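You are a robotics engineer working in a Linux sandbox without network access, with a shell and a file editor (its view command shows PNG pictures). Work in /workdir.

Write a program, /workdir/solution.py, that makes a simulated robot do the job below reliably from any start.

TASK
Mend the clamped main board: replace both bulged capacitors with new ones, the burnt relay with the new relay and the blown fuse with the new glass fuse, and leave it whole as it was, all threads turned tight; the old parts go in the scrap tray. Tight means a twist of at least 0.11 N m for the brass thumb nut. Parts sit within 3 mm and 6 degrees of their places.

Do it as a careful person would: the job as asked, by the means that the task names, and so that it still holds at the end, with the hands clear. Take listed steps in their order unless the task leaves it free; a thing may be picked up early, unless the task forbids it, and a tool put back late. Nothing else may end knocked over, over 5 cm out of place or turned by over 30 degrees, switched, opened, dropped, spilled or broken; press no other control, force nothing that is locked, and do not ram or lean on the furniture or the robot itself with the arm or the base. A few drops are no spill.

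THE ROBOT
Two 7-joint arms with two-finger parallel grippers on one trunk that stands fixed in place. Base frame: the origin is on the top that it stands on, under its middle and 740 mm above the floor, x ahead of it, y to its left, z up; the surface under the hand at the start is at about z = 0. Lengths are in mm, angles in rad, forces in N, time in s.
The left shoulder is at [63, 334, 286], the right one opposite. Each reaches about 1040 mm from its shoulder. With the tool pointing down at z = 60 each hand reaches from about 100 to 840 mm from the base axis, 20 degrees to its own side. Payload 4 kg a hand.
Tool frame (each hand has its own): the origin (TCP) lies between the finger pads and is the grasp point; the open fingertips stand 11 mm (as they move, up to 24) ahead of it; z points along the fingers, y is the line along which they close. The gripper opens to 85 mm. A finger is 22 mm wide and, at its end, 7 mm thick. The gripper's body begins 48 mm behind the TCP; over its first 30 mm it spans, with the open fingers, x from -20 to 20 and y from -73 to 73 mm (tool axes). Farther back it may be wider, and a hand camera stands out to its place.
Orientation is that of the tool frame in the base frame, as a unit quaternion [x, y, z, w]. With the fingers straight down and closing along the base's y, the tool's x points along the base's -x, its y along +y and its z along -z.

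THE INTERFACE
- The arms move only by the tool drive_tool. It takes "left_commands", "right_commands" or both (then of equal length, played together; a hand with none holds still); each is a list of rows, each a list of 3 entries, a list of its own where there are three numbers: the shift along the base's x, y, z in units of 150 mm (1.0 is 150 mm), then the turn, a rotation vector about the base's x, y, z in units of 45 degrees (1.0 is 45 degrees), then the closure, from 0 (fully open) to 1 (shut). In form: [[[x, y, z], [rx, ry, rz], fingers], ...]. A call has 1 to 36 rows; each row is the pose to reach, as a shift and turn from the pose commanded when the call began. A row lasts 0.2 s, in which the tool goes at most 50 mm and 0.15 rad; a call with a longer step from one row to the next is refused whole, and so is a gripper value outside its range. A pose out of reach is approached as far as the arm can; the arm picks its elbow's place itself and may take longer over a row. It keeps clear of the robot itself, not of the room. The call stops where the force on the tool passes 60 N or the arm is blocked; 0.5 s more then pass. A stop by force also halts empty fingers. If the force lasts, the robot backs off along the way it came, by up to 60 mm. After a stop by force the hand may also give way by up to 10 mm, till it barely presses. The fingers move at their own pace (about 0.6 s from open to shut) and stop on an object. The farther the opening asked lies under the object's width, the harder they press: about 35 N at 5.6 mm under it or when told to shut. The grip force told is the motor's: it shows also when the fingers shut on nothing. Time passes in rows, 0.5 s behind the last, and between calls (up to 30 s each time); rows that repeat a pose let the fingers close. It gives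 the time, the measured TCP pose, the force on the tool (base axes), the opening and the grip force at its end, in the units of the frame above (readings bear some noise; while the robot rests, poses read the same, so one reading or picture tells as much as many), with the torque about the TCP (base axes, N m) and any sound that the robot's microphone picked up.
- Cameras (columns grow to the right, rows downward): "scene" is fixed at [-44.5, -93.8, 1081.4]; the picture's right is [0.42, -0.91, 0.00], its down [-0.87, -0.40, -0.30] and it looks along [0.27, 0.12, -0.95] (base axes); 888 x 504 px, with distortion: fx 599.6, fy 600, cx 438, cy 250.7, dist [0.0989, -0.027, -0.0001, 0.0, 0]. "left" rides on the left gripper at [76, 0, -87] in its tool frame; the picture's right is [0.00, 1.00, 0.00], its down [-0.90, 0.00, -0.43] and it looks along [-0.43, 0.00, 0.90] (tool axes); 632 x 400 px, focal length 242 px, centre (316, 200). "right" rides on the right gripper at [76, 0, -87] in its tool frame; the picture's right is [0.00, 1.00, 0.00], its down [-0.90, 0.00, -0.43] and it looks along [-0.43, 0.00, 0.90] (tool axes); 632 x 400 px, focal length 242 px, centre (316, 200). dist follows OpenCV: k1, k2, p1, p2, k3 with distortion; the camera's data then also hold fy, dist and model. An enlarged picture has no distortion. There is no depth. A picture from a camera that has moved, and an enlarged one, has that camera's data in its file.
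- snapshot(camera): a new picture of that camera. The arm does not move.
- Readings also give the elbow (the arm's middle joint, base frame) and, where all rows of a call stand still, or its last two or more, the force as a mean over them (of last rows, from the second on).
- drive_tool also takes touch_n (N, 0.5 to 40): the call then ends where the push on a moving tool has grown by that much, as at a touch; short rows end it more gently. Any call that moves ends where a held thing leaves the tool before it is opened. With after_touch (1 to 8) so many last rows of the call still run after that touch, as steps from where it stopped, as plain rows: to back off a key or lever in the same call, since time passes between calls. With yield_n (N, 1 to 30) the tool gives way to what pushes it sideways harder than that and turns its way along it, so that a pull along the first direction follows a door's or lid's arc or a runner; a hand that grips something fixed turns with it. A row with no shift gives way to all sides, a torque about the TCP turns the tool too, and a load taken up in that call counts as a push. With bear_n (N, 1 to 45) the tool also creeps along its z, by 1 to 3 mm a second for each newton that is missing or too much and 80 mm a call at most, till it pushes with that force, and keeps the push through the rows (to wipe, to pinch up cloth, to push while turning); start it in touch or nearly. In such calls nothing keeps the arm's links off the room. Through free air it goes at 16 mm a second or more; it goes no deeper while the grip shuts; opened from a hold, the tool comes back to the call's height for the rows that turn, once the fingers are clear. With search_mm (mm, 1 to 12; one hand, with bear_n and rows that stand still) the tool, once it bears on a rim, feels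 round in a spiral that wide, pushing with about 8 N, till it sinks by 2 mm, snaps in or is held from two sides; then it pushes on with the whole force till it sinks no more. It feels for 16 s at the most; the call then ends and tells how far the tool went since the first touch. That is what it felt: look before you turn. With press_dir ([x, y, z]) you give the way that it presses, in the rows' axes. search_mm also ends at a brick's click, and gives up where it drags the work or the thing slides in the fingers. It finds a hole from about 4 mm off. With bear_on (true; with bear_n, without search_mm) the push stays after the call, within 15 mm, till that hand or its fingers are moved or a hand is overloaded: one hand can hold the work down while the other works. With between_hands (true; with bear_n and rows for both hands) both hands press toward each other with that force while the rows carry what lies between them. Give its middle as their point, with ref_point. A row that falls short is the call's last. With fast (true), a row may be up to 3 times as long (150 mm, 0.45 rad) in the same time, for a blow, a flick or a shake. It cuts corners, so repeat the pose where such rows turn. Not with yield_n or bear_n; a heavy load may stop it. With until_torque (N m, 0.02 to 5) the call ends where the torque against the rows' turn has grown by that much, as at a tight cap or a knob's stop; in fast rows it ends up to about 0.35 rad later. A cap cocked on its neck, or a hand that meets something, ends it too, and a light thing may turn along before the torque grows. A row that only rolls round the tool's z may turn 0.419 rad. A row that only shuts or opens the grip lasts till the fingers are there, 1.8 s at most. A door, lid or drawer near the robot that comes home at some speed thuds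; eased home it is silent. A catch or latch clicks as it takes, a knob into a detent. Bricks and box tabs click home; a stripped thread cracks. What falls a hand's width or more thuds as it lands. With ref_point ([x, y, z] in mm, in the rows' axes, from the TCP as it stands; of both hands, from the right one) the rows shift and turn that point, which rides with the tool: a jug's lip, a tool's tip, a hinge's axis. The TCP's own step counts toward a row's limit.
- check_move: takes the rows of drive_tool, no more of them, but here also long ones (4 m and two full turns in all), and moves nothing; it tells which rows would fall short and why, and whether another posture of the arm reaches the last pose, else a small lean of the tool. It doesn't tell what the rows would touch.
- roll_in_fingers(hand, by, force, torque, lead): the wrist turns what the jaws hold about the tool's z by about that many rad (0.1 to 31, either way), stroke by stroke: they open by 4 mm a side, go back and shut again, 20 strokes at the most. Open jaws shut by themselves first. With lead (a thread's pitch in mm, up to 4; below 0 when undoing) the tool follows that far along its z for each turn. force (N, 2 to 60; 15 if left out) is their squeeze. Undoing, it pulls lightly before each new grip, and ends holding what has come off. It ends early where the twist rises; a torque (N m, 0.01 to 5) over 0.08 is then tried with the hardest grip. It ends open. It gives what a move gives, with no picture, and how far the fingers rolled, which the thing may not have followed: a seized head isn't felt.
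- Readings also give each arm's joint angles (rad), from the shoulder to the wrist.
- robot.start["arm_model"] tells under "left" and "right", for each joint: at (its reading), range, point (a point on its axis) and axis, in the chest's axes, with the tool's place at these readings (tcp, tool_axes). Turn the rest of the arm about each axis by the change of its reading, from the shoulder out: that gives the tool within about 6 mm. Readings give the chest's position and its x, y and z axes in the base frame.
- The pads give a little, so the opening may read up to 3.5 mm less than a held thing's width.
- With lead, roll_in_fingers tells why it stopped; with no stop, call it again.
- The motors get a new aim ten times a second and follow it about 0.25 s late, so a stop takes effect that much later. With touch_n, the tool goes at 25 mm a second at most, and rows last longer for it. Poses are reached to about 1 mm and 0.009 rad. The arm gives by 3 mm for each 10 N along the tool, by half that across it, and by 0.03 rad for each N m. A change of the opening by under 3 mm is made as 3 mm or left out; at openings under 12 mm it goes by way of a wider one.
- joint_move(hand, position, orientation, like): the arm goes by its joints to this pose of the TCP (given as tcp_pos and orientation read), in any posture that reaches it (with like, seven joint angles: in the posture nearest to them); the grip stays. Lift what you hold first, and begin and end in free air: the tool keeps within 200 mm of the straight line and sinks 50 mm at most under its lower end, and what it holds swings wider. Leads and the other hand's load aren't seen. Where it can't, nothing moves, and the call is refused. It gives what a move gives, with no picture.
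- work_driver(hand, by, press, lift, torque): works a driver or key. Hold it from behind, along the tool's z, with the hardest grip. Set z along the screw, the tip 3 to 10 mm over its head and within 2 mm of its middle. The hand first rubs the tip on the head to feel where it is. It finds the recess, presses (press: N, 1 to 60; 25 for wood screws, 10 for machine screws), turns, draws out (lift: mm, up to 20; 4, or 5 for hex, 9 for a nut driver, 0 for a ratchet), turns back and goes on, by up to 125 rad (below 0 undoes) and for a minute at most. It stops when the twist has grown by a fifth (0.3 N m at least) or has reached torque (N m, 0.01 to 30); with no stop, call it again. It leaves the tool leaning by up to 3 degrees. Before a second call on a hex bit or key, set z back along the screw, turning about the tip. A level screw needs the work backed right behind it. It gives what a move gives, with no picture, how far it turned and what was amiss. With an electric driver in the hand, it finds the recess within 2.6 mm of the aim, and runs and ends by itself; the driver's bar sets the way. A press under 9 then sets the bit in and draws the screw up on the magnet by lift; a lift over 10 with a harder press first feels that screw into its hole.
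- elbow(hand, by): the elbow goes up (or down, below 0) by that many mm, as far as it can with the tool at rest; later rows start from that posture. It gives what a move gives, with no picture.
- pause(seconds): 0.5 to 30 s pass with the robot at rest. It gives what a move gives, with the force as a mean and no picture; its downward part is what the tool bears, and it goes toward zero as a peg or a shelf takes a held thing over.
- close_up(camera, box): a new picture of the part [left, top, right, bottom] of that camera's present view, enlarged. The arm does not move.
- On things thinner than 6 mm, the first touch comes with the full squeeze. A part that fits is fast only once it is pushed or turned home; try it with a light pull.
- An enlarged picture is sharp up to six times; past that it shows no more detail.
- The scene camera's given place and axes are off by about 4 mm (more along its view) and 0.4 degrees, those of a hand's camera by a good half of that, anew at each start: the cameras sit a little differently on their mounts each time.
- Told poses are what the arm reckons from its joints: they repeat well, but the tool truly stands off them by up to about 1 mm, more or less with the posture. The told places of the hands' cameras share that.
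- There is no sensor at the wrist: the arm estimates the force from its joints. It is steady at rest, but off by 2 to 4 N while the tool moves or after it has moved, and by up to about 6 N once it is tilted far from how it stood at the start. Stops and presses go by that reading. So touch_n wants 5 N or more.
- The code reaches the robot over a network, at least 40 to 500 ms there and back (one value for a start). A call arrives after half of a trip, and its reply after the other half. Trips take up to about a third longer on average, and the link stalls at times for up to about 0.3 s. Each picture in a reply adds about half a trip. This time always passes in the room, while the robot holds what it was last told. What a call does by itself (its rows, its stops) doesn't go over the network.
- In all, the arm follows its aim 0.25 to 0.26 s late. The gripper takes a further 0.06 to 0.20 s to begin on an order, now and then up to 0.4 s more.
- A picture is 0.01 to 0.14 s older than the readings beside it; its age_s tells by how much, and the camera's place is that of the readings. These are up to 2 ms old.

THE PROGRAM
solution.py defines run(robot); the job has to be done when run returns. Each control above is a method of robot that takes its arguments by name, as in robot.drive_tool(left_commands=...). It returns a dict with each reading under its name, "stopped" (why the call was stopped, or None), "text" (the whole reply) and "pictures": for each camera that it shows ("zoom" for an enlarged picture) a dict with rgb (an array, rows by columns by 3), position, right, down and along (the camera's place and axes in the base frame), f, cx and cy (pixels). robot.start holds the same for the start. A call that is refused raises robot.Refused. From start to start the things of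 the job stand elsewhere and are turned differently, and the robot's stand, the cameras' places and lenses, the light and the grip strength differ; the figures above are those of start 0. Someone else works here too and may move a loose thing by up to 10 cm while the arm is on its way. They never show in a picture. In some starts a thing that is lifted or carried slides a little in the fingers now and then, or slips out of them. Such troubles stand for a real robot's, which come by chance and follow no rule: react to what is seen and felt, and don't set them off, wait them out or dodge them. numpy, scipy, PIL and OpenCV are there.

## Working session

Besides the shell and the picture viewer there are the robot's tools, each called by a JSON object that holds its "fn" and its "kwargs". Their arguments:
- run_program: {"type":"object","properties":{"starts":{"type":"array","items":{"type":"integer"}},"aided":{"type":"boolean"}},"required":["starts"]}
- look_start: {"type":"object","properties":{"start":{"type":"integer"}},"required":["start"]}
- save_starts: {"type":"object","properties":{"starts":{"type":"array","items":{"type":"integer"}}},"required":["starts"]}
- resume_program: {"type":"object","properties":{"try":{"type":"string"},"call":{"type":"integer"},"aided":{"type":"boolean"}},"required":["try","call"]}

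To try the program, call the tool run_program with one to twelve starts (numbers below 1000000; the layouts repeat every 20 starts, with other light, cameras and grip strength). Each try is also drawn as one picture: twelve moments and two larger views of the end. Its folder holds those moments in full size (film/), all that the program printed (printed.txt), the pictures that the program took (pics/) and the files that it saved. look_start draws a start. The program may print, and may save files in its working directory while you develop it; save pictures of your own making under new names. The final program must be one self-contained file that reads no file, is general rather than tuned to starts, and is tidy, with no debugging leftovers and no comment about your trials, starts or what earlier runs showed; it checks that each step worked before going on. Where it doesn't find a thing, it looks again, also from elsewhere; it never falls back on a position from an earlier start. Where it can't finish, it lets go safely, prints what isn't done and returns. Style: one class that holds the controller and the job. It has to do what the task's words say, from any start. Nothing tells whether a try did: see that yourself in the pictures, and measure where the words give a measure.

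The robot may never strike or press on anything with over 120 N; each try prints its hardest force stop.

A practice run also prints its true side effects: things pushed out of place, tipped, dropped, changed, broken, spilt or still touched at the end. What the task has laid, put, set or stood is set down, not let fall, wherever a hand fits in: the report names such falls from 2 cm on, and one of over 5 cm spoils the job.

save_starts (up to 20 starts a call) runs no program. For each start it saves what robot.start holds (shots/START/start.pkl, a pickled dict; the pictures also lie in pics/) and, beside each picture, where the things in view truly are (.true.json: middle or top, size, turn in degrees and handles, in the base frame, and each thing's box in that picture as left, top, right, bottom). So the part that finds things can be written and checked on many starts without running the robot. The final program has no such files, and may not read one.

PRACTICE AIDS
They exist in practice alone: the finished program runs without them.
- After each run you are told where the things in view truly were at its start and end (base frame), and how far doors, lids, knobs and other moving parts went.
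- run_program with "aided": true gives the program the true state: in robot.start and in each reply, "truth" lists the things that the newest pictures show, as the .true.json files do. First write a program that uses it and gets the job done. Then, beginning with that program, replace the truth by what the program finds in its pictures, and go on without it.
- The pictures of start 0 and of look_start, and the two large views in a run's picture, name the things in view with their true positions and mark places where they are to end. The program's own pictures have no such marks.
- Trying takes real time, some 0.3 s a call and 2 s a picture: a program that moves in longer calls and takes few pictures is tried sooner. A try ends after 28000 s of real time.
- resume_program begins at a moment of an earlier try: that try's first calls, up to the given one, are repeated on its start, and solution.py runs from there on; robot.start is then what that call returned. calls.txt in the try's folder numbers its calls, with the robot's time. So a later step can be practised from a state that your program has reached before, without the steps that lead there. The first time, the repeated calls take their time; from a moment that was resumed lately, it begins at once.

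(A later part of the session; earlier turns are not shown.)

```bash
cd /workdir && cat src/p3_handling.py
```

```text
    # ---------------------------------------------------------------- grips

    @staticmethod
    def top_grips(name, frame, headings=(90, -90), depth=None):
        """Grips (cost, pose) from a standing part's top, with the fingertips so deep below it."""
        half_x, _, _, height = BODIES[kind_of(name)]
        above = height - (depth or TOP_GRIP[kind_of(name)]) + fingertip(2 * half_x)
        return [(0.0, frame @ shift(z=above) @ turn("z", heading) @ DOWN) for heading in headings]

    def foot_grips(self, name, frame):
        """Grips that leave a part's top free for the other hand, with the camera toward the pins."""
        kind, axis = kind_of(name), frame[:3, 2]
        _, _, radius, height = BODIES[kind]
        if axis[2] < -0.9:
            return self.top_grips(name, frame @ shift(z=height) @ turn("x", 180), depth=FOOT_GRIP[kind])
        across = unit(np.cross(UP, axis))
        if not radius:
            across = max(np.vstack([frame[:3, :2].T, -frame[:3, :2].T]), key=lambda side: side @ across)
        if abs(axis[2]) > 0.5 or abs(across[2]) > 0.5:
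            return []
        base = pose(carry(frame, (0, 0, FOOT_GRIP[kind] - 11)), np.c_[-axis, across, np.cross(across, axis)])
        leans = [(0, 0), (15, 0)] + [(30, 0), *product((0, 15), (14, -14))] * bool(radius)
        return [self.leaning_grip(name, frame, base, -pitch, roll) for pitch, roll in leans]

    def loose_grips(self, name, frame, skew=0):
        """All firm grips on a loose part that close square to its length, or so many degrees off that."""
        half_x, half_y, radius, height = BODIES[kind_of(name)]
        standing = abs(frame[2, 2]) > 0.7
        length = unit(frame[:3, 0 if standing else 2] * (1, 1, 0))
        core = carry(frame, list(product(*(np.linspace(radius - half, half - radius, 5) for half in (half_x, half_y)),
                                         np.linspace(0, height, 9))))
        sides = product(range(0, 360, 30), (0, 8)) if standing and radius else product((90, -90), SLIDES)
        askew = 3 * np.abs(np.sin(np.radians([skew, 2 * skew]))).sum()
        grips = []
        for heading, slide in sides:
            across = turn("z", heading + skew)[:3, :3] @ length
            ahead, middle = np.cross(UP, across), middle_of(name, frame)
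            middle += slide * ahead + (extent(name, frame, across).mean() - middle @ across) * across
            for pitch, roll in product((0, 20, -20, 40, -40, 55, -55), (0, 10, -10)):
                cost, tool = self.leaning_grip(name, frame, pose(middle, np.c_[ahead, across, -UP]), pitch, roll)
                x, _, z = carry(inverse(tool), core).T
                covered = np.mean((np.abs(x) < 11) & (z < fingertip(width_of(name, frame, across)) - 2))
                if covered > 0.2:
                    grips.append((cost + askew + abs(slide) / 8 + 0.3 / covered, tool))
        return grips

    @staticmethod
    def leaning_grip(name, frame, base, pitch, roll):
        """A grip (cost, pose) that leans away from the base pose and goes as deep as the part's support allows."""
        width, depth = width_of(name, frame, base[:3, 1]), width_of(name, frame, base[:3, 2]) / 2
        reach = depth - min(2.2, depth / 3) - np.abs(np.sin(np.radians([roll, pitch]))) @ (width / 2 + 13, 11)
        tool = base @ turn("x", roll) @ shift(z=min(reach, 9)) @ turn("y", pitch) @ shift(z=-fingertip(width))
        return abs(pitch) / 20 + abs(roll) / 7, tool

    def fuse_grips(self, name, frame):
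        """Slanted grips, so that only a corner of each finger dips between the clips; the camera is on top."""
        centre, grips = middle_of(name, frame), []
        dip = 3.5 if name in self.fitted else 2.2
        for side, pitch, roll in product((1, -1), (45, 38), (0, 7, -7, 14, -14)):
            along = side * frame[:3, 2]
            across = unit(np.cross(-UP, along))
            base = pose(centre, np.c_[along, across, np.cross(along, across)]) @ turn("x", roll)
            slope = np.tan(np.radians(pitch))
            tool = base @ shift(x=3.7 * (slope - 1 / slope), z=dip) @ turn("y", pitch) @ shift(x=11, z=-fingertip(6))
            grips.append(((45 - pitch + abs(roll)) / 7, tool))
        return grips

    def nut_grips(self, name, frame, skew):
        """Grips on a fallen nut, the better the more nearly they come from its top."""
        return [(cost + np.degrees(np.arccos(np.clip(-tool[:3, 2] @ frame[:3, 2], -1, 1))) / 8, tool)
                for cost, tool in self.loose_grips(name, frame, skew)]

    def styles_for(self, name, frame):
        """The styles of grip that suit a thing as it stands or lies. A style lists grips for a name and a pose."""
        kind, upright = kind_of(name), bool(frame[2, 2] > 0.9)
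        if kind == "nut":
            loose = [partial(self.nut_grips, skew=skew) for skew in (0, 20, -20, 90)]
            return [partial(self.top_grips, headings=range(0, 360, 30))] * upright + loose
        skews = () if name in self.fitted or kind == "cover" else (0, 15, -15, 90, 75, 105)
        usual = [self.fuse_grips] if kind == "fuse" else [self.top_grips] * upright
        return usual + [partial(self.loose_grips, skew=skew) for skew in skews]

    # ---------------------------------------------------------------- taking

    def resting_postures(self, hand, others=None):
        """The postures, up and outward, in which an arm has room to wait."""
        if np.abs(self.joints(hand)[1:6] - RESTING).max() < 0.1:
            return [self.joints(hand)]
        shape = np.vstack([self.hand_shape(self.opening(hand)), self.load_shape(hand)])
        joints = np.array([[-outward, *RESTING, np.clip(self.joints(hand)[6], -2, 2)]
                           for outward in (0.45, 0.25, 0.1, -0.05, -0.2)])
        gaps, tools = self.arm_gaps(hand, joints, shape, others)
        return joints[np.minimum(gaps, self.gaps(self.placed(shape, tools), others=others).min(axis=1)) > 4]

    def waiting_body(self, hand):
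        """Balls over an arm as it will stand while the other works."""
        return self.body(hand, next(iter(self.resting_postures(hand)), None))

    def rest(self, hand):
        if not any(self.travel(hand, joints) for joints in self.resting_postures(hand, self.body(OTHER[hand]))):
            raise RuntimeError(f"the {hand} arm has no free way up")

    def work_with(self, hand):
        self.rest(OTHER[hand])

    def free_hands(self):
        return [hand for hand in (RIGHT, LEFT) if not self.held[hand]]

    def holder(self, name):
        return next((hand for hand in OTHER if self.held[hand] and self.held[hand][0] == name), None)

    @staticmethod
    def from_above(grips):
        return [(cost, [raised(tool, HOVER), tool]) for cost, tool in grips]

    def ways_in(self, name, grips):
        """Options to come to grips from above, or, on a loose part, also along slanting fingers."""
        return self.from_above(grips) + [(cost + 1, [tool @ shift(z=-HOVER), tool]) for cost, tool in grips
                                         if tool[2, 2] > -0.97 and name not in self.fitted]

    def may_brush(self, name):
        """The obstacles that are no obstacles to fingers round this thing."""
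        return [name, *{"fuse": ["clips", "spare clips"], "nut": ["studs"]}.get(kind_of(name), []) * (name in self.fitted)]

    def effort(self, hand, options, width, skip):
        """The cost of the best option, once the other hand is out of the way; infinite if none is in reach."""
        found = self.postures(hand, options, width, skip, self.waiting_body(OTHER[hand]), batches=4)
        return next((cost for _, _, cost in found), np.inf)

    def best_grip(self, name, frame, hands, styles):
        """The hand, style and opening that serve best to take a thing in this pose, or None; earlier hands go first."""
        least, best = np.inf, None
        for style in styles:
            grips = style(name, frame)
            for margin, hand in product((9, 6) if kind_of(name) == "fuse" else (12, 6), hands):
                extra = 1.5 * (margin == 6) + 2.5 * hands.index(hand)
                worthy = [(cost + extra, tool) for cost, tool in grips if cost + extra < least - 2]
                if worthy:
                    opening = np.ptp(extent(name, frame, unit(worthy[0][1][:3, 1] * (1, 1, 0)))) + margin
                    cost = self.effort(hand, self.ways_in(name, worthy), opening, self.may_brush(name))
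                    if cost < least:
                        least, best = cost, (hand, style, opening)
        return best

    def pick_up(self, name, hands, styles=None):
        """Takes a thing with one of the hands; returns that hand, or None if no grip is in reach."""
        if name in self.astray:
            self.search(name)
        frame = self.things[name]
        best = self.best_grip(name, frame, hands, styles or self.styles_for(name, frame))
        if best:
            try:
                self.take(name, *best)
            except NoWay:
                return self.pick_up(name, [hand for hand in hands if hand != best[0]], styles)
        return best and best[0]

    def get_hold_of(self, name, hands=(RIGHT, LEFT)):
        """Gets a thing into one of the hands and returns that hand. The other may first have to lay it within reach."""
        helpers = [hand for hand in OTHER if hand not in hands]
        for _ in range(3):
            hand = self.holder(name) or self.pick_up(name, hands) or self.pick_up(name, helpers)
            if hand in hands:
                return hand
            if not hand:
                break
            self.lay_in_the_open(hand, hands)
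        self.astray |= {name} - self.fitted
        raise RuntimeError(f"no hand can get at the {name}")

    def reach_for(self, name, hand, style, opening):
        """Brings the open fingers round a thing, looking again on the way; returns the way back."""
        skip = self.may_brush(name)
        self.work_with(hand)
        self.set_fingers(hand, opening)
        for _ in range(3):
            planned = self.approach(hand, self.ways_in(name, style(name, self.things[name])), skip=skip)
            self.glance(hand, name)
            options = [(cost + self.apart(poses[1], planned[1]) / 4, poses)
                       for cost, poses in self.ways_in(name, style(name, self.things[name]))
                       if max(map(self.apart, poses, planned)) < 8]
            for index in self.rank(hand, options, None, skip, None, -0.5)[0][:1]:
                hover, tool = options[index][1]
                back = hover[:3, 3] - tool[:3, 3]
                self.glide(hand, hover)
                self.glide(hand, shift(*back * 0.45) @ tool)
                self.drive(hand, tool, pace=5, touch_n=12)
                if not self.now["stopped"]:
                    return back
                self.drive(hand, hover, pace=10)
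        self.astray |= {name} - self.fitted
        raise RuntimeError(f"the {hand} hand could not get round the {name}")

    @staticmethod
    def pinched(name, grip):
        """A part's pose in the tool's frame, once the fingers have squared and centred it."""
        grip = squared(name, grip, ACROSS)
        return shift(y=-extent(name, grip, ACROSS).mean()) @ grip

    def close_on(self, hand, name, frame):
        """Shuts the fingers and takes the part on, if they stop at its width."""
        before, grip = self.opening(hand), self.pinched(name, inverse(self.tool(hand)) @ frame)
        self.set_fingers(hand, 0)
        if not width_of(name, grip, ACROSS) - 4.5 < self.opening(hand) < np.ptp(extent(name, grip, ACROSS)) + 2:
            closed_to = self.opening(hand)
            self.set_fingers(hand, before)
            self.astray |= {name} - self.fitted - {self.held[OTHER[hand]] and self.held[OTHER[hand]][0]}
            raise RuntimeError(f"the {hand} hand closed to {closed_to} mm on the {name}")
        self.things.pop(name, None)
        self.held[hand], self.grip_width[hand] = (name, grip), self.opening(hand)

    def take(self, name, hand, style, opening):
        """Picks a thing up, or pulls it out, and measures how it sits in the fingers."""
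        back = self.reach_for(name, hand, style, opening)
        self.close_on(hand, name, self.things[name])
        self.fitted.discard(name)
        self.move_by(hand, *COVER_LIFT * unit(back), pace=3.5)
        if name != "cover":
            self.glide(hand, shift(*back - COVER_LIFT * unit(back)) @ self.aim[hand])
            self.measure_hold(hand)

    # ---------------------------------------------------------------- putting

    def put(self, hand, places):
        """Sets the held thing down at the best of the places (cost, pose) and draws the hand back."""
        name, grip = self.held[hand]
        opening = self.grip_width[hand] + 12
        options = self.from_above([(cost, frame @ inverse(grip)) for cost, frame in places])
        self.work_with(hand)
        planned = self.approach(hand, options, opening)[1]
        self.measure_hold(hand)
        slid = lowest(name, planned @ grip) - lowest(name, planned @ self.held[hand][1])
        tool = shift(z=max(slid, -0.5)) @ planned
        self.glide(hand, raised(tool, 16))
        self.drive(hand, tool, pace=4, touch_n=8)
        self.release(hand, opening)

    def release(self, hand, opening, seat=None):
        name = self.let_go(hand)
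        if seat is not None:
            self.things[name] = seat
        self.set_fingers(hand, opening)
        self.glide(hand, raised(self.tool(hand), HOVER))

    def clear_places(self, name, resting, near, headings):
        """Places (cost, pose) on the open bench for a thing that rests as in the given pose, the best first."""
        centre = middle_of(name, resting)
        level = shift(-centre[0], -centre[1], 0.6 - lowest(name, resting)) @ resting
        spots = carry(self.board, [(x, y, 0) for x in range(-160, 400, 30) for y in range(-570, 330, 30)])
        ways = list(product(spots[(spots[:, 0] > 130) & (spots[:, 0] < 600)], headings))
        frames = np.array([shift(*spot) @ turn("z", heading) @ level for spot, heading in ways])
        balls = self.placed(self.part_shape(name), frames)
        columns = np.vstack([self.body(hand)[:2] for hand in OTHER])
        room = self.gaps(balls + [0, 0, 0, 20], ["bench", name], columns).min(axis=1)
        costs = np.array([norm(spot[:2] - near[:2]) / 150 + abs(heading) / 180 for spot, heading in ways])
        costs += np.maximum(0, 35 - room) / 20
        for other, frame in self.things.items():
            if other != name and frame[2, 3] < 30:
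                costs += np.maximum(0, 110 - norm(balls[:, :, :2] - frame[:2, 3]).min(axis=1)) / 25
        return [(costs[i], frames[i]) for i in np.argsort(costs) if room[i] > 3]

    def leeway(self, hand, tool):
        """How far a hand that holds something may sink from this pose before its fingertips come near the bench."""
        return carry(tool, [(x, 0, fingertip(self.grip_width[hand])) for x in (-11, 11)])[:, 2].min() - 2.2

    def put_aside(self, hand, resting):
        """Sets the held thing on a clear spot of the bench, any way round, resting as in the given pose."""
        name, grip = self.held[hand]
        places = self.clear_places(name, resting, self.tool(hand)[:3, 3], (0, 45, -45, 90, -90, 180))[:200]
        self.put(hand, [(cost, shift(z=max(0, -self.leeway(hand, frame @ inverse(grip)))) @ frame)
                        for cost, frame in places])

    def layings(self, hand, spots, fault):
        """Places (cost, pose) for the held part on the spots (cost, point), at each slant of the hand; the best first."""
        name, grip = self.held[hand]
        places = []
        for heading, slant, roll in product(range(0, 360, 45), range(0, 61, 10), (0, 180)):
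            tool = turn("z", heading) @ turn("y", slant) @ turn("z", roll) @ DOWN
            floor = min(lowest(name, tool @ grip) - 0.8, self.leeway(hand, tool))
            frame = shift(*-middle_of(name, tool @ grip)[:2], -floor) @ tool @ grip
            flaw = fault(frame)
            places += [(cost + flaw, shift(*spot) @ frame) for cost, spot in spots]
        return sorted(places, key=lambda place: place[0])

    def clear_spots(self, hand, takers=OTHER):
        """Spots (cost, point) on the open bench, near enough to one of the takers, for the part that a hand holds."""
        places = self.clear_places(self.held[hand][0], np.eye(4), self.tool(hand)[:3, 3], [0])
        shoulders = np.array([self.arms[taker]["points"][1, :2] for taker in takers])
        return [(cost, frame[:3, 3] * (1, 1, 0)) for cost, frame in places
                if norm(shoulders - frame[:2, 3]).min() < 640][:60]

    def lay_on(self, hand, spots):
        """Lays the held part as flat as may be on one of the spots (cost, point)."""
        name = self.held[hand][0]
        self.put(hand, self.layings(hand, spots, lambda frame: middle_of(name, frame)[2] / 4))

    def scrap(self, name):
        """Pulls a worn part out and lays it in the tray."""
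        if name in self.astray:
            self.search(name)
            if self.in_tray(middle_of(name, self.things[name])):
                return
        hand = self.get_hold_of(name, (LEFT, RIGHT))
        try:
            self.lay_on(hand, self.tray_spots(hand))
        except NoWay:
            self.lay_in_the_open(hand, [OTHER[hand]])
            raise

    # ---------------------------------------------------------------- turning a part upright

    def fetch(self, name, seat):
        """Gets a new part, held by its top, into a hand that can bring it to its seat; returns that hand."""
        def serves(hand, tool):
            options = self.from_above([(0.0, tool)])
            return self.effort(hand, options, 2 * BODIES[kind_of(name)][0] + 10, ["board", name]) < np.inf

        headings = {hand: [heading for heading in (90, -90) if serves(hand, self.top_grips(name, seat, [heading])[0][1])]
                    for hand in OTHER}
        givers = [hand for hand in (RIGHT, LEFT) if headings[OTHER[hand]]]
        for _ in range(5):
            hand = self.holder(name)
            if hand and self.held[hand][1][2, 2] < -0.95 and serves(hand, seat @ inverse(self.held[hand][1])):
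                return hand
            if hand:
                self.lay_in_the_open(hand, givers, [self.foot_grips])
            giver = self.pick_up(name, givers, [self.foot_grips])
            if giver:
                self.hand_over(giver, headings[OTHER[giver]])
            else:
                self.get_hold_of(name)
        raise RuntimeError(f"no hand gets the {name} by its top")

    def lay_in_the_open(self, hand, takers, styles=None):
        """Lays the held part flat where one of the takers can grip it in one of the styles."""
        name, grip = self.held[hand]
        places = self.layings(hand, self.clear_spots(hand, takers) or self.clear_spots(hand),
                              lambda frame: middle_of(name, frame)[2] / 2 + 8 * abs(frame[2, 2]))
        options = self.from_above([(cost, frame @ inverse(grip)) for cost, frame in places[:1500]])
        good = []
        for index in self.rank(hand, options, self.grip_width[hand] + 12, (), self.waiting_body(OTHER[hand]), 2)[0][:150]:
            flat = squared(name, places[index][1], UP)
            flat = shift(z=-lowest(name, flat)) @ flat
            grips = [min((styles or self.styles_for(name, flat))[0](name, flat), key=lambda each: each[0], default=None)]
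            if grips[0] and any(self.effort(taker, self.from_above(grips), 40, [name]) < 7 for taker in takers):
                good.append(places[index])
            if len(good) == 12:
                break
        self.put(hand, good or places)
        self.astray.add(name)

    def hand_over(self, giver, headings):
        """One hand holds a part out by its foot, and the other takes it by its top."""
        name, taker = self.held[giver][0], OTHER[giver]
        kind = kind_of(name)
        opening = 2 * BODIES[kind][0] + 12
        self.set_fingers(taker, opening)
        self.meet(giver, opening, headings)
        self.measure_hold(giver)
        frame = self.tool(giver) @ self.held[giver][1]
        for _ in range(2):
            frame = self.sight_in_hand(taker, frame, name)
            tool = min((tool for _, tool in self.top_grips(name, frame)),
                       key=lambda tool: self.apart(tool, self.tool(taker)))
            self.glide(taker, tool @ shift(z=-TOP_GRIP[kind] - 12))
        self.drive(taker, tool, pace=4, touch_n=12)
        if self.now["stopped"]:
            raise RuntimeError(f"the {taker} hand could not get round the {name}")
        self.close_on(taker, name, frame)
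        self.held[giver] = None
        self.set_fingers(giver, opening)
        self.glide(giver, self.tool(giver) @ shift(z=-HOVER))
        self.measure_hold(taker)

    def meet(self, giver, opening, headings):
        """Brings both hands to a place where one can take the other's part; low down if possible."""
        (name, grip), taker = self.held[giver], OTHER[giver]
        slant, here = np.degrees(np.arccos(grip[2, 2])), self.tool(giver)[:3, 3]
        spots = [(cost, *frame[:2, 3], z) for cost, frame in self.clear_places(name, np.eye(4), here, [0])[:80]
                 for z in (75, 110, 150, 200)]
        spots += [(3.0, *carry(self.board, (x, y, z))) for x, y, z in product((0, 60), (-200, -100, 0), (170, 230))] * 3
        givings, takings = [], []
        for _ in range(2000):
            cost, x, y, z = spots[self.random.integers(len(spots))]
            lean = self.random.uniform(-20, 20) - (180 - slant) / 2
            tool = turn("z", self.random.uniform(0, 360)) @ turn("x", self.random.normal(0, 12)) @ turn("y", lean) @ DOWN
            tool = shift(*((x, y, z) - middle_of(name, tool @ grip))) @ tool
            top = self.top_grips(name, tool @ grip, [self.random.choice(headings)])[0][1]
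            givings.append((cost + z / 40 + self.random.exponential(1), [tool, tool @ shift(z=-HOVER)]))
            takings.append((0.0, [top @ shift(z=-HOVER), top]))
        usable = self.rank(taker, takings, opening, (), self.body(giver)[:5], 3)[0]
        tried = set()
        for index, giving, _ in self.postures(giver, [givings[i] for i in usable], opening, slack=10, batches=30):
            if index in tried:
                continue
            tried.add(index)
            body = self.body(giver, giving)
            for _, taking, _ in self.postures(taker, [takings[usable[index]]], opening, (), body[body[:, 3] > 12], 3):
                if self.travel(giver, giving) and self.travel(taker, taking):
                    return
                break
        raise RuntimeError(f"the hands find no place to pass the {name}")
```

```bash
cd /workdir && cat src/p4_job.py
```

```text
    # ---------------------------------------------------------------- getting to know the bench

    def furnish(self, cover):
        """Lays the fixtures and the board's own parts out round the seated cover's frame."""
        self.board = board = shift(*cover[:2, 3]) @ turn("z", heading_of(cover))
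        for name, boxes in FIXTURES.items():
            self.solids[name] = [solid(board, *box[:4], -20, box[4]) for box in boxes]
        self.solids["board"].append(solid(board, *PLATE))
        self.solids["lamp"] = [solid(board, *LAMP)]
        self.solids["studs"] = [solid(board @ shift(y=y), -5, 5, -5, 5, 0, STUD_TOP, 5) for y in STUDS]
        self.seats = {"cover": board @ shift(z=COVER_TOP - BODIES["cover"][3]),
                      "burnt relay": board @ shift(0, RELAY_SOCKET, BOARD_TOP),
                      "blown fuse": board @ shift(*FUSE_SEAT) @ turn("x", 90) @ shift(z=-BODIES["fuse"][3] / 2)}
        for nut, y in zip(NUTS, STUDS):
            self.seats[nut] = board @ shift(0, y, COVER_TOP)
        for side, y in zip(("left", "middle", "right"), CAPACITOR_SOCKETS):
            self.seats[side + " capacitor"] = board @ shift(0, y, BOARD_TOP)
        self.things.update(self.seats)
        self.fitted.update(self.seats)

    def find_board(self):
        """Finds the board and the leaflet without going near them; returns the views that showed them."""
        views = [self.view_of(camera, picture) for camera, picture in self.robot.start["pictures"].items()]
        for _ in range(4):
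            for guess in self.board_guesses(views)[:4]:
                guess = guess @ shift(z=COVER_TOP - BODIES["cover"][3])
                for camera in (RIGHT, "scene", LEFT):
                    cover = self.cover_in(self.enlarge(camera, corners_of("cover", guess, 15)), guess, 50)
                    if cover is not None:
                        self.furnish(guess if self.apart(cover, guess) > 25 else cover)
                        self.place_leaflet(views)
                        return views
            for hand in OTHER:
                self.glide(hand, shift(-60, 0, 25) @ self.aim[hand])
            views = [self.look(camera) for camera in (RIGHT, "scene", LEFT)]
        raise RuntimeError("the board is nowhere to be seen")

    def study_cover(self, hand):
        """Calibrates a hand's camera on the cover's dots; returns the cover's frame and some wide views."""
        self.work_with(hand)
        cover, sightings, views = self.seats["cover"], [], []
        for heading in (0, 90, -90, 180, 45, -45):
            headings = heading + heading_of(cover) + np.array([0, 20, -20])
            if len(sightings) < 3 and self.view_from(hand, carry(cover, (0, 0, 48)), 200, headings, (14, 24, 4)):
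                view = self.enlarge(hand, corners_of("cover", cover), 1.05)
                dots = self.read_dots(view, cover)
                if dots and len(dots[0]) > 110:
                    sightings.append((view, dots))
                    cover = self.calibrate(hand, sightings, cover)
                    views.append(self.look(hand))
        if len(sightings) < 2:
            raise RuntimeError(f"the {hand} camera gets no good sight of the cover")
        return cover, views

    def find_spare_fuse(self):
        """The new fuse is clipped on that end of the foam which shows less of the foam's colour."""
        self.search("foam")
        ends = [self.things["foam"] @ turn("z", heading) @ shift(*SPARE_FUSE) for heading in (0, 180)]
        views = [self.look(RIGHT), self.look("scene")]
        pink = [np.max([sample(self.coloured(view["tones"], "foam"),
                               self.project(view, carry(end, lattice([-2, 0, 2], np.arange(-15, 16)))))
                        for view in views], axis=0).mean() for end in ends]
        end = ends[np.argmin(pink)]
        self.things["new fuse"] = end @ turn("x", 90) @ shift(z=-BODIES["fuse"][3] / 2)
        self.fitted.add("new fuse")
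        self.solids["spare clips"] = [solid(end, -7, 7, y, y + 8, -11, 4) for y in (-18, 10)]

    def set_up(self):
        views, boards = self.find_board(), {}
        for hand in (LEFT, RIGHT):
            cover, seen = self.study_cover(hand)
            views += seen
            self.furnish(cover)
            boards[hand] = self.board
        self.bias = {hand: board @ inverse(self.board) for hand, board in boards.items()}
        self.place_leaflet(views)
        self.first_views = views
        self.search("tray")
        self.find_spare_fuse()
        for name in REPLACEMENTS.values():
            if name not in self.things:
                self.search(name)

    # ---------------------------------------------------------------- the nuts

    def over_stud(self, name, tool, sense):
        """Brings the right hand over a nut's grip, in a posture that allows long strokes; returns grip and stroke."""
        skip = [name, "studs", "cover"]
        for stroke in (5.2, 4.2, 3.0, 1.8):
            options = []
            for heading in range(0, 360, 40):
                first = tool @ turn("z", heading)
                turns = [first @ turn("z", -sense * np.degrees(stroke) * share) for share in (0.25, 0.5, 0.75, 1)]
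                options.append((0.0, [shift(z=30) @ first, first, *turns]))
            if any(self.postures(RIGHT, options, 30, skip)):
                return self.approach(RIGHT, options, 30, skip)[1], stroke
        raise RuntimeError(f"the right hand has no room to turn the {name}")

    def spin(self, angle, follow=True, **options):
        """Turns the right hand anticlockwise, seen from above, and lets it follow the thread."""
        rise = THREAD_PITCH * angle / (2 * np.pi) * follow
        self.play(RIGHT, rise * UP, angle * UP, int(np.ceil(abs(angle) / 0.23)), **options)

    def comes_away(self):
        """Pulls lightly at what the right hand holds, and goes back if that stays fast."""
        aim, height = self.aim[RIGHT], self.height(RIGHT)
        self.drive(RIGHT, shift(z=height + 4.5 - aim[2, 3]) @ aim, pace=3, dwell=1)
        if self.height(RIGHT) - height > 3:
            return True
        self.drive(RIGHT, shift(z=max(0, height - aim[2, 3] - 1.5)) @ aim)
        return False

    def get_round_nut(self, name, sense):
        """Brings the open right fingers round a nut on its stud; returns the stroke that they can make."""
        self.work_with(RIGHT)
        self.set_fingers(RIGHT, 30)
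        tool, stroke = self.over_stud(name, self.top_grips(name, self.things[name])[0][1], sense)
        self.drive(RIGHT, tool, pace=5, touch_n=12)
        return stroke

    def unscrew(self, name):
        stroke, start = self.get_round_nut(name, 1), self.things[name]
        for turned in np.arange(stroke, 75, stroke):
            self.close_on(RIGHT, name, shift(z=(turned - stroke) * THREAD_PITCH / (2 * np.pi)) @ start)
            self.spin(stroke)
            if turned > THREAD_LENGTH and self.comes_away():
                self.fitted.remove(name)
                return self.move_by(RIGHT, z=8)
            self.let_go(RIGHT)
            self.set_fingers(RIGHT, 28)
            self.spin(-stroke, follow=False)
        raise RuntimeError(f"the {name} does not come off")

    def hold_upright(self, name):
        """Gets a loose nut into the right hand, top up; one that lies otherwise is stood up on the bench first."""
        for _ in range(5):
            hand = self.get_hold_of(name, [RIGHT])
            if self.held[hand][1][2, 2] < -0.98:
                return
            self.put(hand, self.layings(hand, self.clear_spots(hand)[:25],
                                        lambda frame: np.degrees(np.arccos(np.clip(frame[2, 2], -1, 1))) / 5))
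            self.astray.add(name)
        raise RuntimeError(f"the {name} will not stand upright")

    def take_nut_off(self, name):
        if name in self.fitted:
            self.unscrew(name)
        self.hold_upright(name)
        self.put_aside(RIGHT, self.seats[name])

    def start_thread(self, name):
        """Sets the held nut on its stud and turns it till the thread holds it; returns the stroke."""
        on_top = shift(z=STUD_TOP - COVER_TOP) @ self.seats[name]
        for offset in OFFSETS[:7]:
            tool, stroke = self.over_stud(name, self.top_grips(name, on_top)[0][1], -1)
            self.measure_hold(RIGHT)
            nut = tool @ self.held[RIGHT][1]
            tool = shift(*on_top[:3, 3] + offset) @ pose(axes=squared(name, nut, UP)[:3, :3]) @ inverse(nut) @ tool
            self.glide(RIGHT, shift(z=2) @ tool)
            self.move_by(RIGHT, z=-5.5, pace=1, dwell=1)
            self.spin(-stroke, pivot=self.tool(RIGHT)[:3, :3] @ self.held[RIGHT][1][:3, 3])
            if not self.comes_away():
                return stroke
            self.move_by(RIGHT, z=15)
        self.set_down(RIGHT)
        raise RuntimeError(f"the {name} does not take the thread")

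    def put_nut_on(self, name):
        if name not in self.fitted:
            self.hold_upright(name)
            self.wound[name] = self.start_thread(name)
            self.fitted.add(name)
            self.let_go(RIGHT)
            self.set_fingers(RIGHT, 28)
            self.move_by(RIGHT, z=30)
        rest_of_thread = max(0, 1.5 * THREAD_LENGTH - self.wound[name]) * THREAD_PITCH / (2 * np.pi)
        self.things[name] = shift(z=rest_of_thread) @ self.seats[name]
        self.get_round_nut(name, -1)
        for _ in range(4):
            reply = self.call("roll_in_fingers", hand=RIGHT, by=31, force=30, torque=TIGHT, lead=THREAD_PITCH)
            self.wound[name] += reply.get("fingers rolled", 0)
            if reply["stopped"]:
                break
        self.aim[RIGHT], self.closure[RIGHT] = self.tool(RIGHT), 1 - 30 / 85
        self.glide(RIGHT, shift(z=HOVER) @ self.aim[RIGHT])
        if "torque asked for" not in (reply["stopped"] or "") or self.wound[name] < THREAD_LENGTH:
            raise RuntimeError(f"the {name} is not tight on the cover")
        self.things[name] = self.seats[name]

    # ---------------------------------------------------------------- the cover

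    def slide_way(self, grip):
        """Options for the right hand to slide the held cover in over the studs from either end."""
        seated = self.seats["cover"] @ inverse(grip)
        over = shift(z=COVER_LIFT) @ seated
        return [(cost, [shift(*side * COVER_SLIDE * self.board[:3, 1]) @ over, over, seated])
                for cost, side in ((0.0, -1), (3.0, 1))]

    def lift_cover(self):
        """Takes the cover and raises it: just over the studs if it sits on them, else well clear of the board."""
        seated = "cover" in self.fitted
        self.get_hold_of("cover", [RIGHT])
        if not seated and lowest("cover", self.tool(RIGHT) @ self.held[RIGHT][1]) > 25:
            self.glide(RIGHT, shift(z=HOVER) @ self.aim[RIGHT])
        self.measure_hold(RIGHT)
        return seated

    def slide_cover(self, tool):
        self.drive(RIGHT, tool, pace=8, touch_n=12)
        if self.now["stopped"]:
            raise RuntimeError("the cover catches on something")

    def take_cover_off(self):
        if self.lift_cover():
            outside, over, _ = self.slide_way(self.held[RIGHT][1])[0][1]
            self.glide(RIGHT, over)
            self.slide_cover(outside)
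        self.put_aside(RIGHT, self.seats["cover"])

    def put_cover_on(self):
        hand = RIGHT
        self.lift_cover()
        grip = self.held[hand][1]
        outside, over, _ = self.approach(hand, self.slide_way(grip), self.opening(hand) + 12, ["board", "studs"])
        self.measure_hold(hand)
        slid = grip @ inverse(self.held[hand][1])
        self.glide(hand, outside @ slid)
        self.slide_cover(over @ slid)
        for offset in OFFSETS:
            self.measure_hold(hand)
            tool = shift(*offset) @ self.seats["cover"] @ inverse(self.held[hand][1])
            self.glide(hand, shift(z=9) @ tool)
            self.move_by(hand, z=-10.5, pace=1.5, dwell=1, touch_n=12)
            if self.height(hand) < tool[2, 3] + 1.5:
                self.fitted.add("cover")
                return self.release(hand, self.opening(hand) + 14, self.seats["cover"])
            self.glide(hand, shift(z=COVER_LIFT) @ tool)
        raise RuntimeError("the cover does not go over the studs")

    # ---------------------------------------------------------------- the parts

    def press_home(self, hand, tool, wiggle):
        """Pushes the held part down to where the tool has this pose; tells whether it snapped in.

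        While the push is still light, the hand wiggles along the line on which it closes, so that pins find their holes.
        """
        def aim_past_touch(depth, **options):
            self.move_by(hand, z=self.height(hand) - depth - self.aim[hand][2, 3], **options)

        widths = np.interp(np.arange(30), (0, 15, 24, 27), (wiggle, wiggle, wiggle / 2, 0))
        sway = np.outer(widths * np.sin(np.arange(1, 31) * np.pi / 5), unit(tool[:3, 1] * (1, 1, 0)))
        self.glide(hand, shift(z=10) @ tool)
        self.move_by(hand, z=-7.5, pace=1, dwell=1)
        aim_past_touch(-0.5)
        self.play(hand, -3.5 * UP, np.zeros(3), 28, 2, sway=sway)
        snapped = self.heard("snap")
        for push in (5.5, 7.0, 8.5, 8.5, 8.5):
            height = self.height(hand)
            aim_past_touch(push, pace=0.7, dwell=2)
            snapped |= self.heard("snap")
            if push > 6 and snapped or push > 8 and self.height(hand) > height - 0.7:
                break
        aim_past_touch(0)
        return snapped

    def plug_in(self, name, socket):
        """Plugs a new capacitor or relay into an empty socket."""
        hand, kind = self.fetch(name, self.seats[socket]), kind_of(name)
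        seat, opening = self.bias[hand] @ self.seats[socket], self.grip_width[hand] + 10
        self.work_with(hand)
        for aside in (0, 0, 0.8, -0.8, 0, 1.4, -1.4):
            options = self.from_above([(0.0, seat @ inverse(self.held[hand][1]))])
            planned = self.approach(hand, options, opening, ["board"])[1]
            self.measure_hold(hand)
            tool = self.find_holes(hand, kind, seat) @ shift(y=aside) @ inverse(self.held[hand][1])
            if self.apart(tool, planned) > 20:
                raise RuntimeError(f"the {name} sits otherwise in the fingers than it did")
            self.glide(hand, shift(z=HOVER) @ tool)
            if self.press_home(hand, tool, 2.2):
                self.fitted.add(name)
                return self.release(hand, opening, self.seats[socket])
            self.glide(hand, shift(z=HOVER) @ tool)
        self.set_down(hand)
        raise RuntimeError(f"the {name} does not go into its socket")

    def fetch_fuse(self, name, socket):
        """Gets the new fuse, held at a slant, into a hand that can bring it to the clips; returns that hand."""
        options = self.from_above(self.fuse_grips(name, self.seats[socket]))
        hands = [hand for hand in (LEFT, RIGHT) if self.effort(hand, options, 15, ["clips"]) < np.inf] or [LEFT, RIGHT]
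        for _ in range(3):
            hand = self.holder(name) or self.pick_up(name, hands, [self.fuse_grips]) or self.get_hold_of(name)
            if hand in hands and 0.5 < abs(self.held[hand][1][2, 2]) < 0.85:
                return hand
            self.lay_in_the_open(hand, hands, [self.fuse_grips])
        raise RuntimeError(f"no hand gets the {name} at a slant")

    def clip_in(self, name, socket):
        """Presses the new fuse into the empty clips."""
        hand = self.fetch_fuse(name, socket)
        seat = self.bias[hand] @ self.seats[socket]
        middle = shift(z=BODIES["fuse"][3] / 2)
        for offset in OFFSETS:
            grip = self.held[hand][1] @ middle
            tools = [(abs(roll - 90) / 7, seat @ middle @ turn("y", flip) @ turn("z", roll) @ inverse(grip))
                     for flip in (0, 180) for roll in range(0, 360, 5)]
            tools = [(np.degrees(np.arcsin(abs(tool[2, 1]))) / 7, tool) for _, tool in tools if tool[2, 2] < -0.5]
            planned = self.approach(hand, self.from_above(tools), 15, ["clips"], slack=-1.5)[1]
            self.measure_hold(hand)
            tool = shift(*offset) @ planned @ grip @ inverse(self.held[hand][1] @ middle)
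            self.glide(hand, shift(z=HOVER) @ tool)
            if self.press_home(hand, tool, 0):
                self.fitted.add(name)
                return self.release(hand, 15, self.seats[socket])
            self.glide(hand, shift(z=HOVER) @ tool)
        self.set_down(hand)
        raise RuntimeError(f"the {name} does not go into its clips")

    def fit(self, name, socket):
        """Puts a new part in an old one's place. A capacitor that then shows the wrong side is pulled and turned."""
        kind = kind_of(name)
        if name not in self.things or self.apart(self.things[name], self.seats[socket]) > 0:
            (self.clip_in if kind == "fuse" else self.plug_in)(name, socket)
        if kind == "capacitor" and not self.shows_stripe(name):
            self.things[name] = self.seats[socket] @ turn("z", 180)
            self.get_hold_of(name)
            raise RuntimeError(f"the {name} was in the wrong way round")

    # ---------------------------------------------------------------- the job

    def back_off(self):
        """After a trouble: frees the fingers of what is fast, and draws the hands up."""
        for hand in OTHER:
            self.aim[hand] = self.tool(hand)
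            if self.held[hand] and self.held[hand][0] in self.fitted:
                self.let_go(hand)
            if not self.held[hand] and self.closure[hand] == 1:
                self.set_fingers(hand, self.grip_width[hand] + 10)
            if self.height(hand) < 130:
                self.move_by(hand, z=HOVER, pace=10)

    def set_down(self, hand):
        """Lays what a hand holds on the open bench or, if there is no way there, on what is under it."""
        if self.held[hand]:
            name = self.held[hand][0]
            try:
                if name in (*NUTS, "cover"):
                    self.put_aside(hand, self.seats[name])
                else:
                    self.lay_on(hand, self.clear_spots(hand))
            except NoWay:
                self.move_by(hand, z=-self.height(hand), pace=10, touch_n=8)
                self.release(hand, self.grip_width[hand] + 12)
            self.astray.add(name)

    def attempt(self, step, *arguments):
        """Does a step of the job and tells whether it could. After a trouble it goes on from how things then are.

        After every second trouble, what the hands hold is laid down, so as to be looked at and gripped anew.
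        """
        for tried in range(8):
            try:
                if tried:
                    self.back_off()
                for hand in OTHER if tried in (2, 4, 6) else ():
                    self.set_down(hand)
                step(*arguments)
                return True
            except (RuntimeError, ValueError, self.robot.Refused) as error:
                print(f"Trouble: {error}.")
        return False

    def steps(self):
        """The job's steps in their order: what each does, its method and that method's arguments."""
        yield "find the board, the tray and the new parts", self.set_up
        for nut in NUTS:
            yield f"take the {nut} off", self.take_nut_off, nut
        yield "take the cover off", self.take_cover_off
        yield "find the bulged capacitors", self.find_bulged
        for old, new in REPLACEMENTS.items():
            yield f"put the {old} in the scrap tray", self.scrap, old
            yield f"fit the {new}", self.fit, new, old
        yield "put the cover on", self.put_cover_on
        for nut in NUTS:
            yield f"screw the {nut} tight", self.put_nut_on, nut

    def mend(self):
        to_do = list(self.steps())
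        try:
            while to_do and self.attempt(*to_do[0][1:]):
                to_do.pop(0)
        finally:
            for hand, step in product(OTHER, (self.set_down, self.rest)):
                self.attempt(step, hand)
            print(f"Not done: {'; '.join(step[0] for step in to_do)}." if to_do else "The board is mended.")


def run(robot):
    Mender(robot).mend()
```

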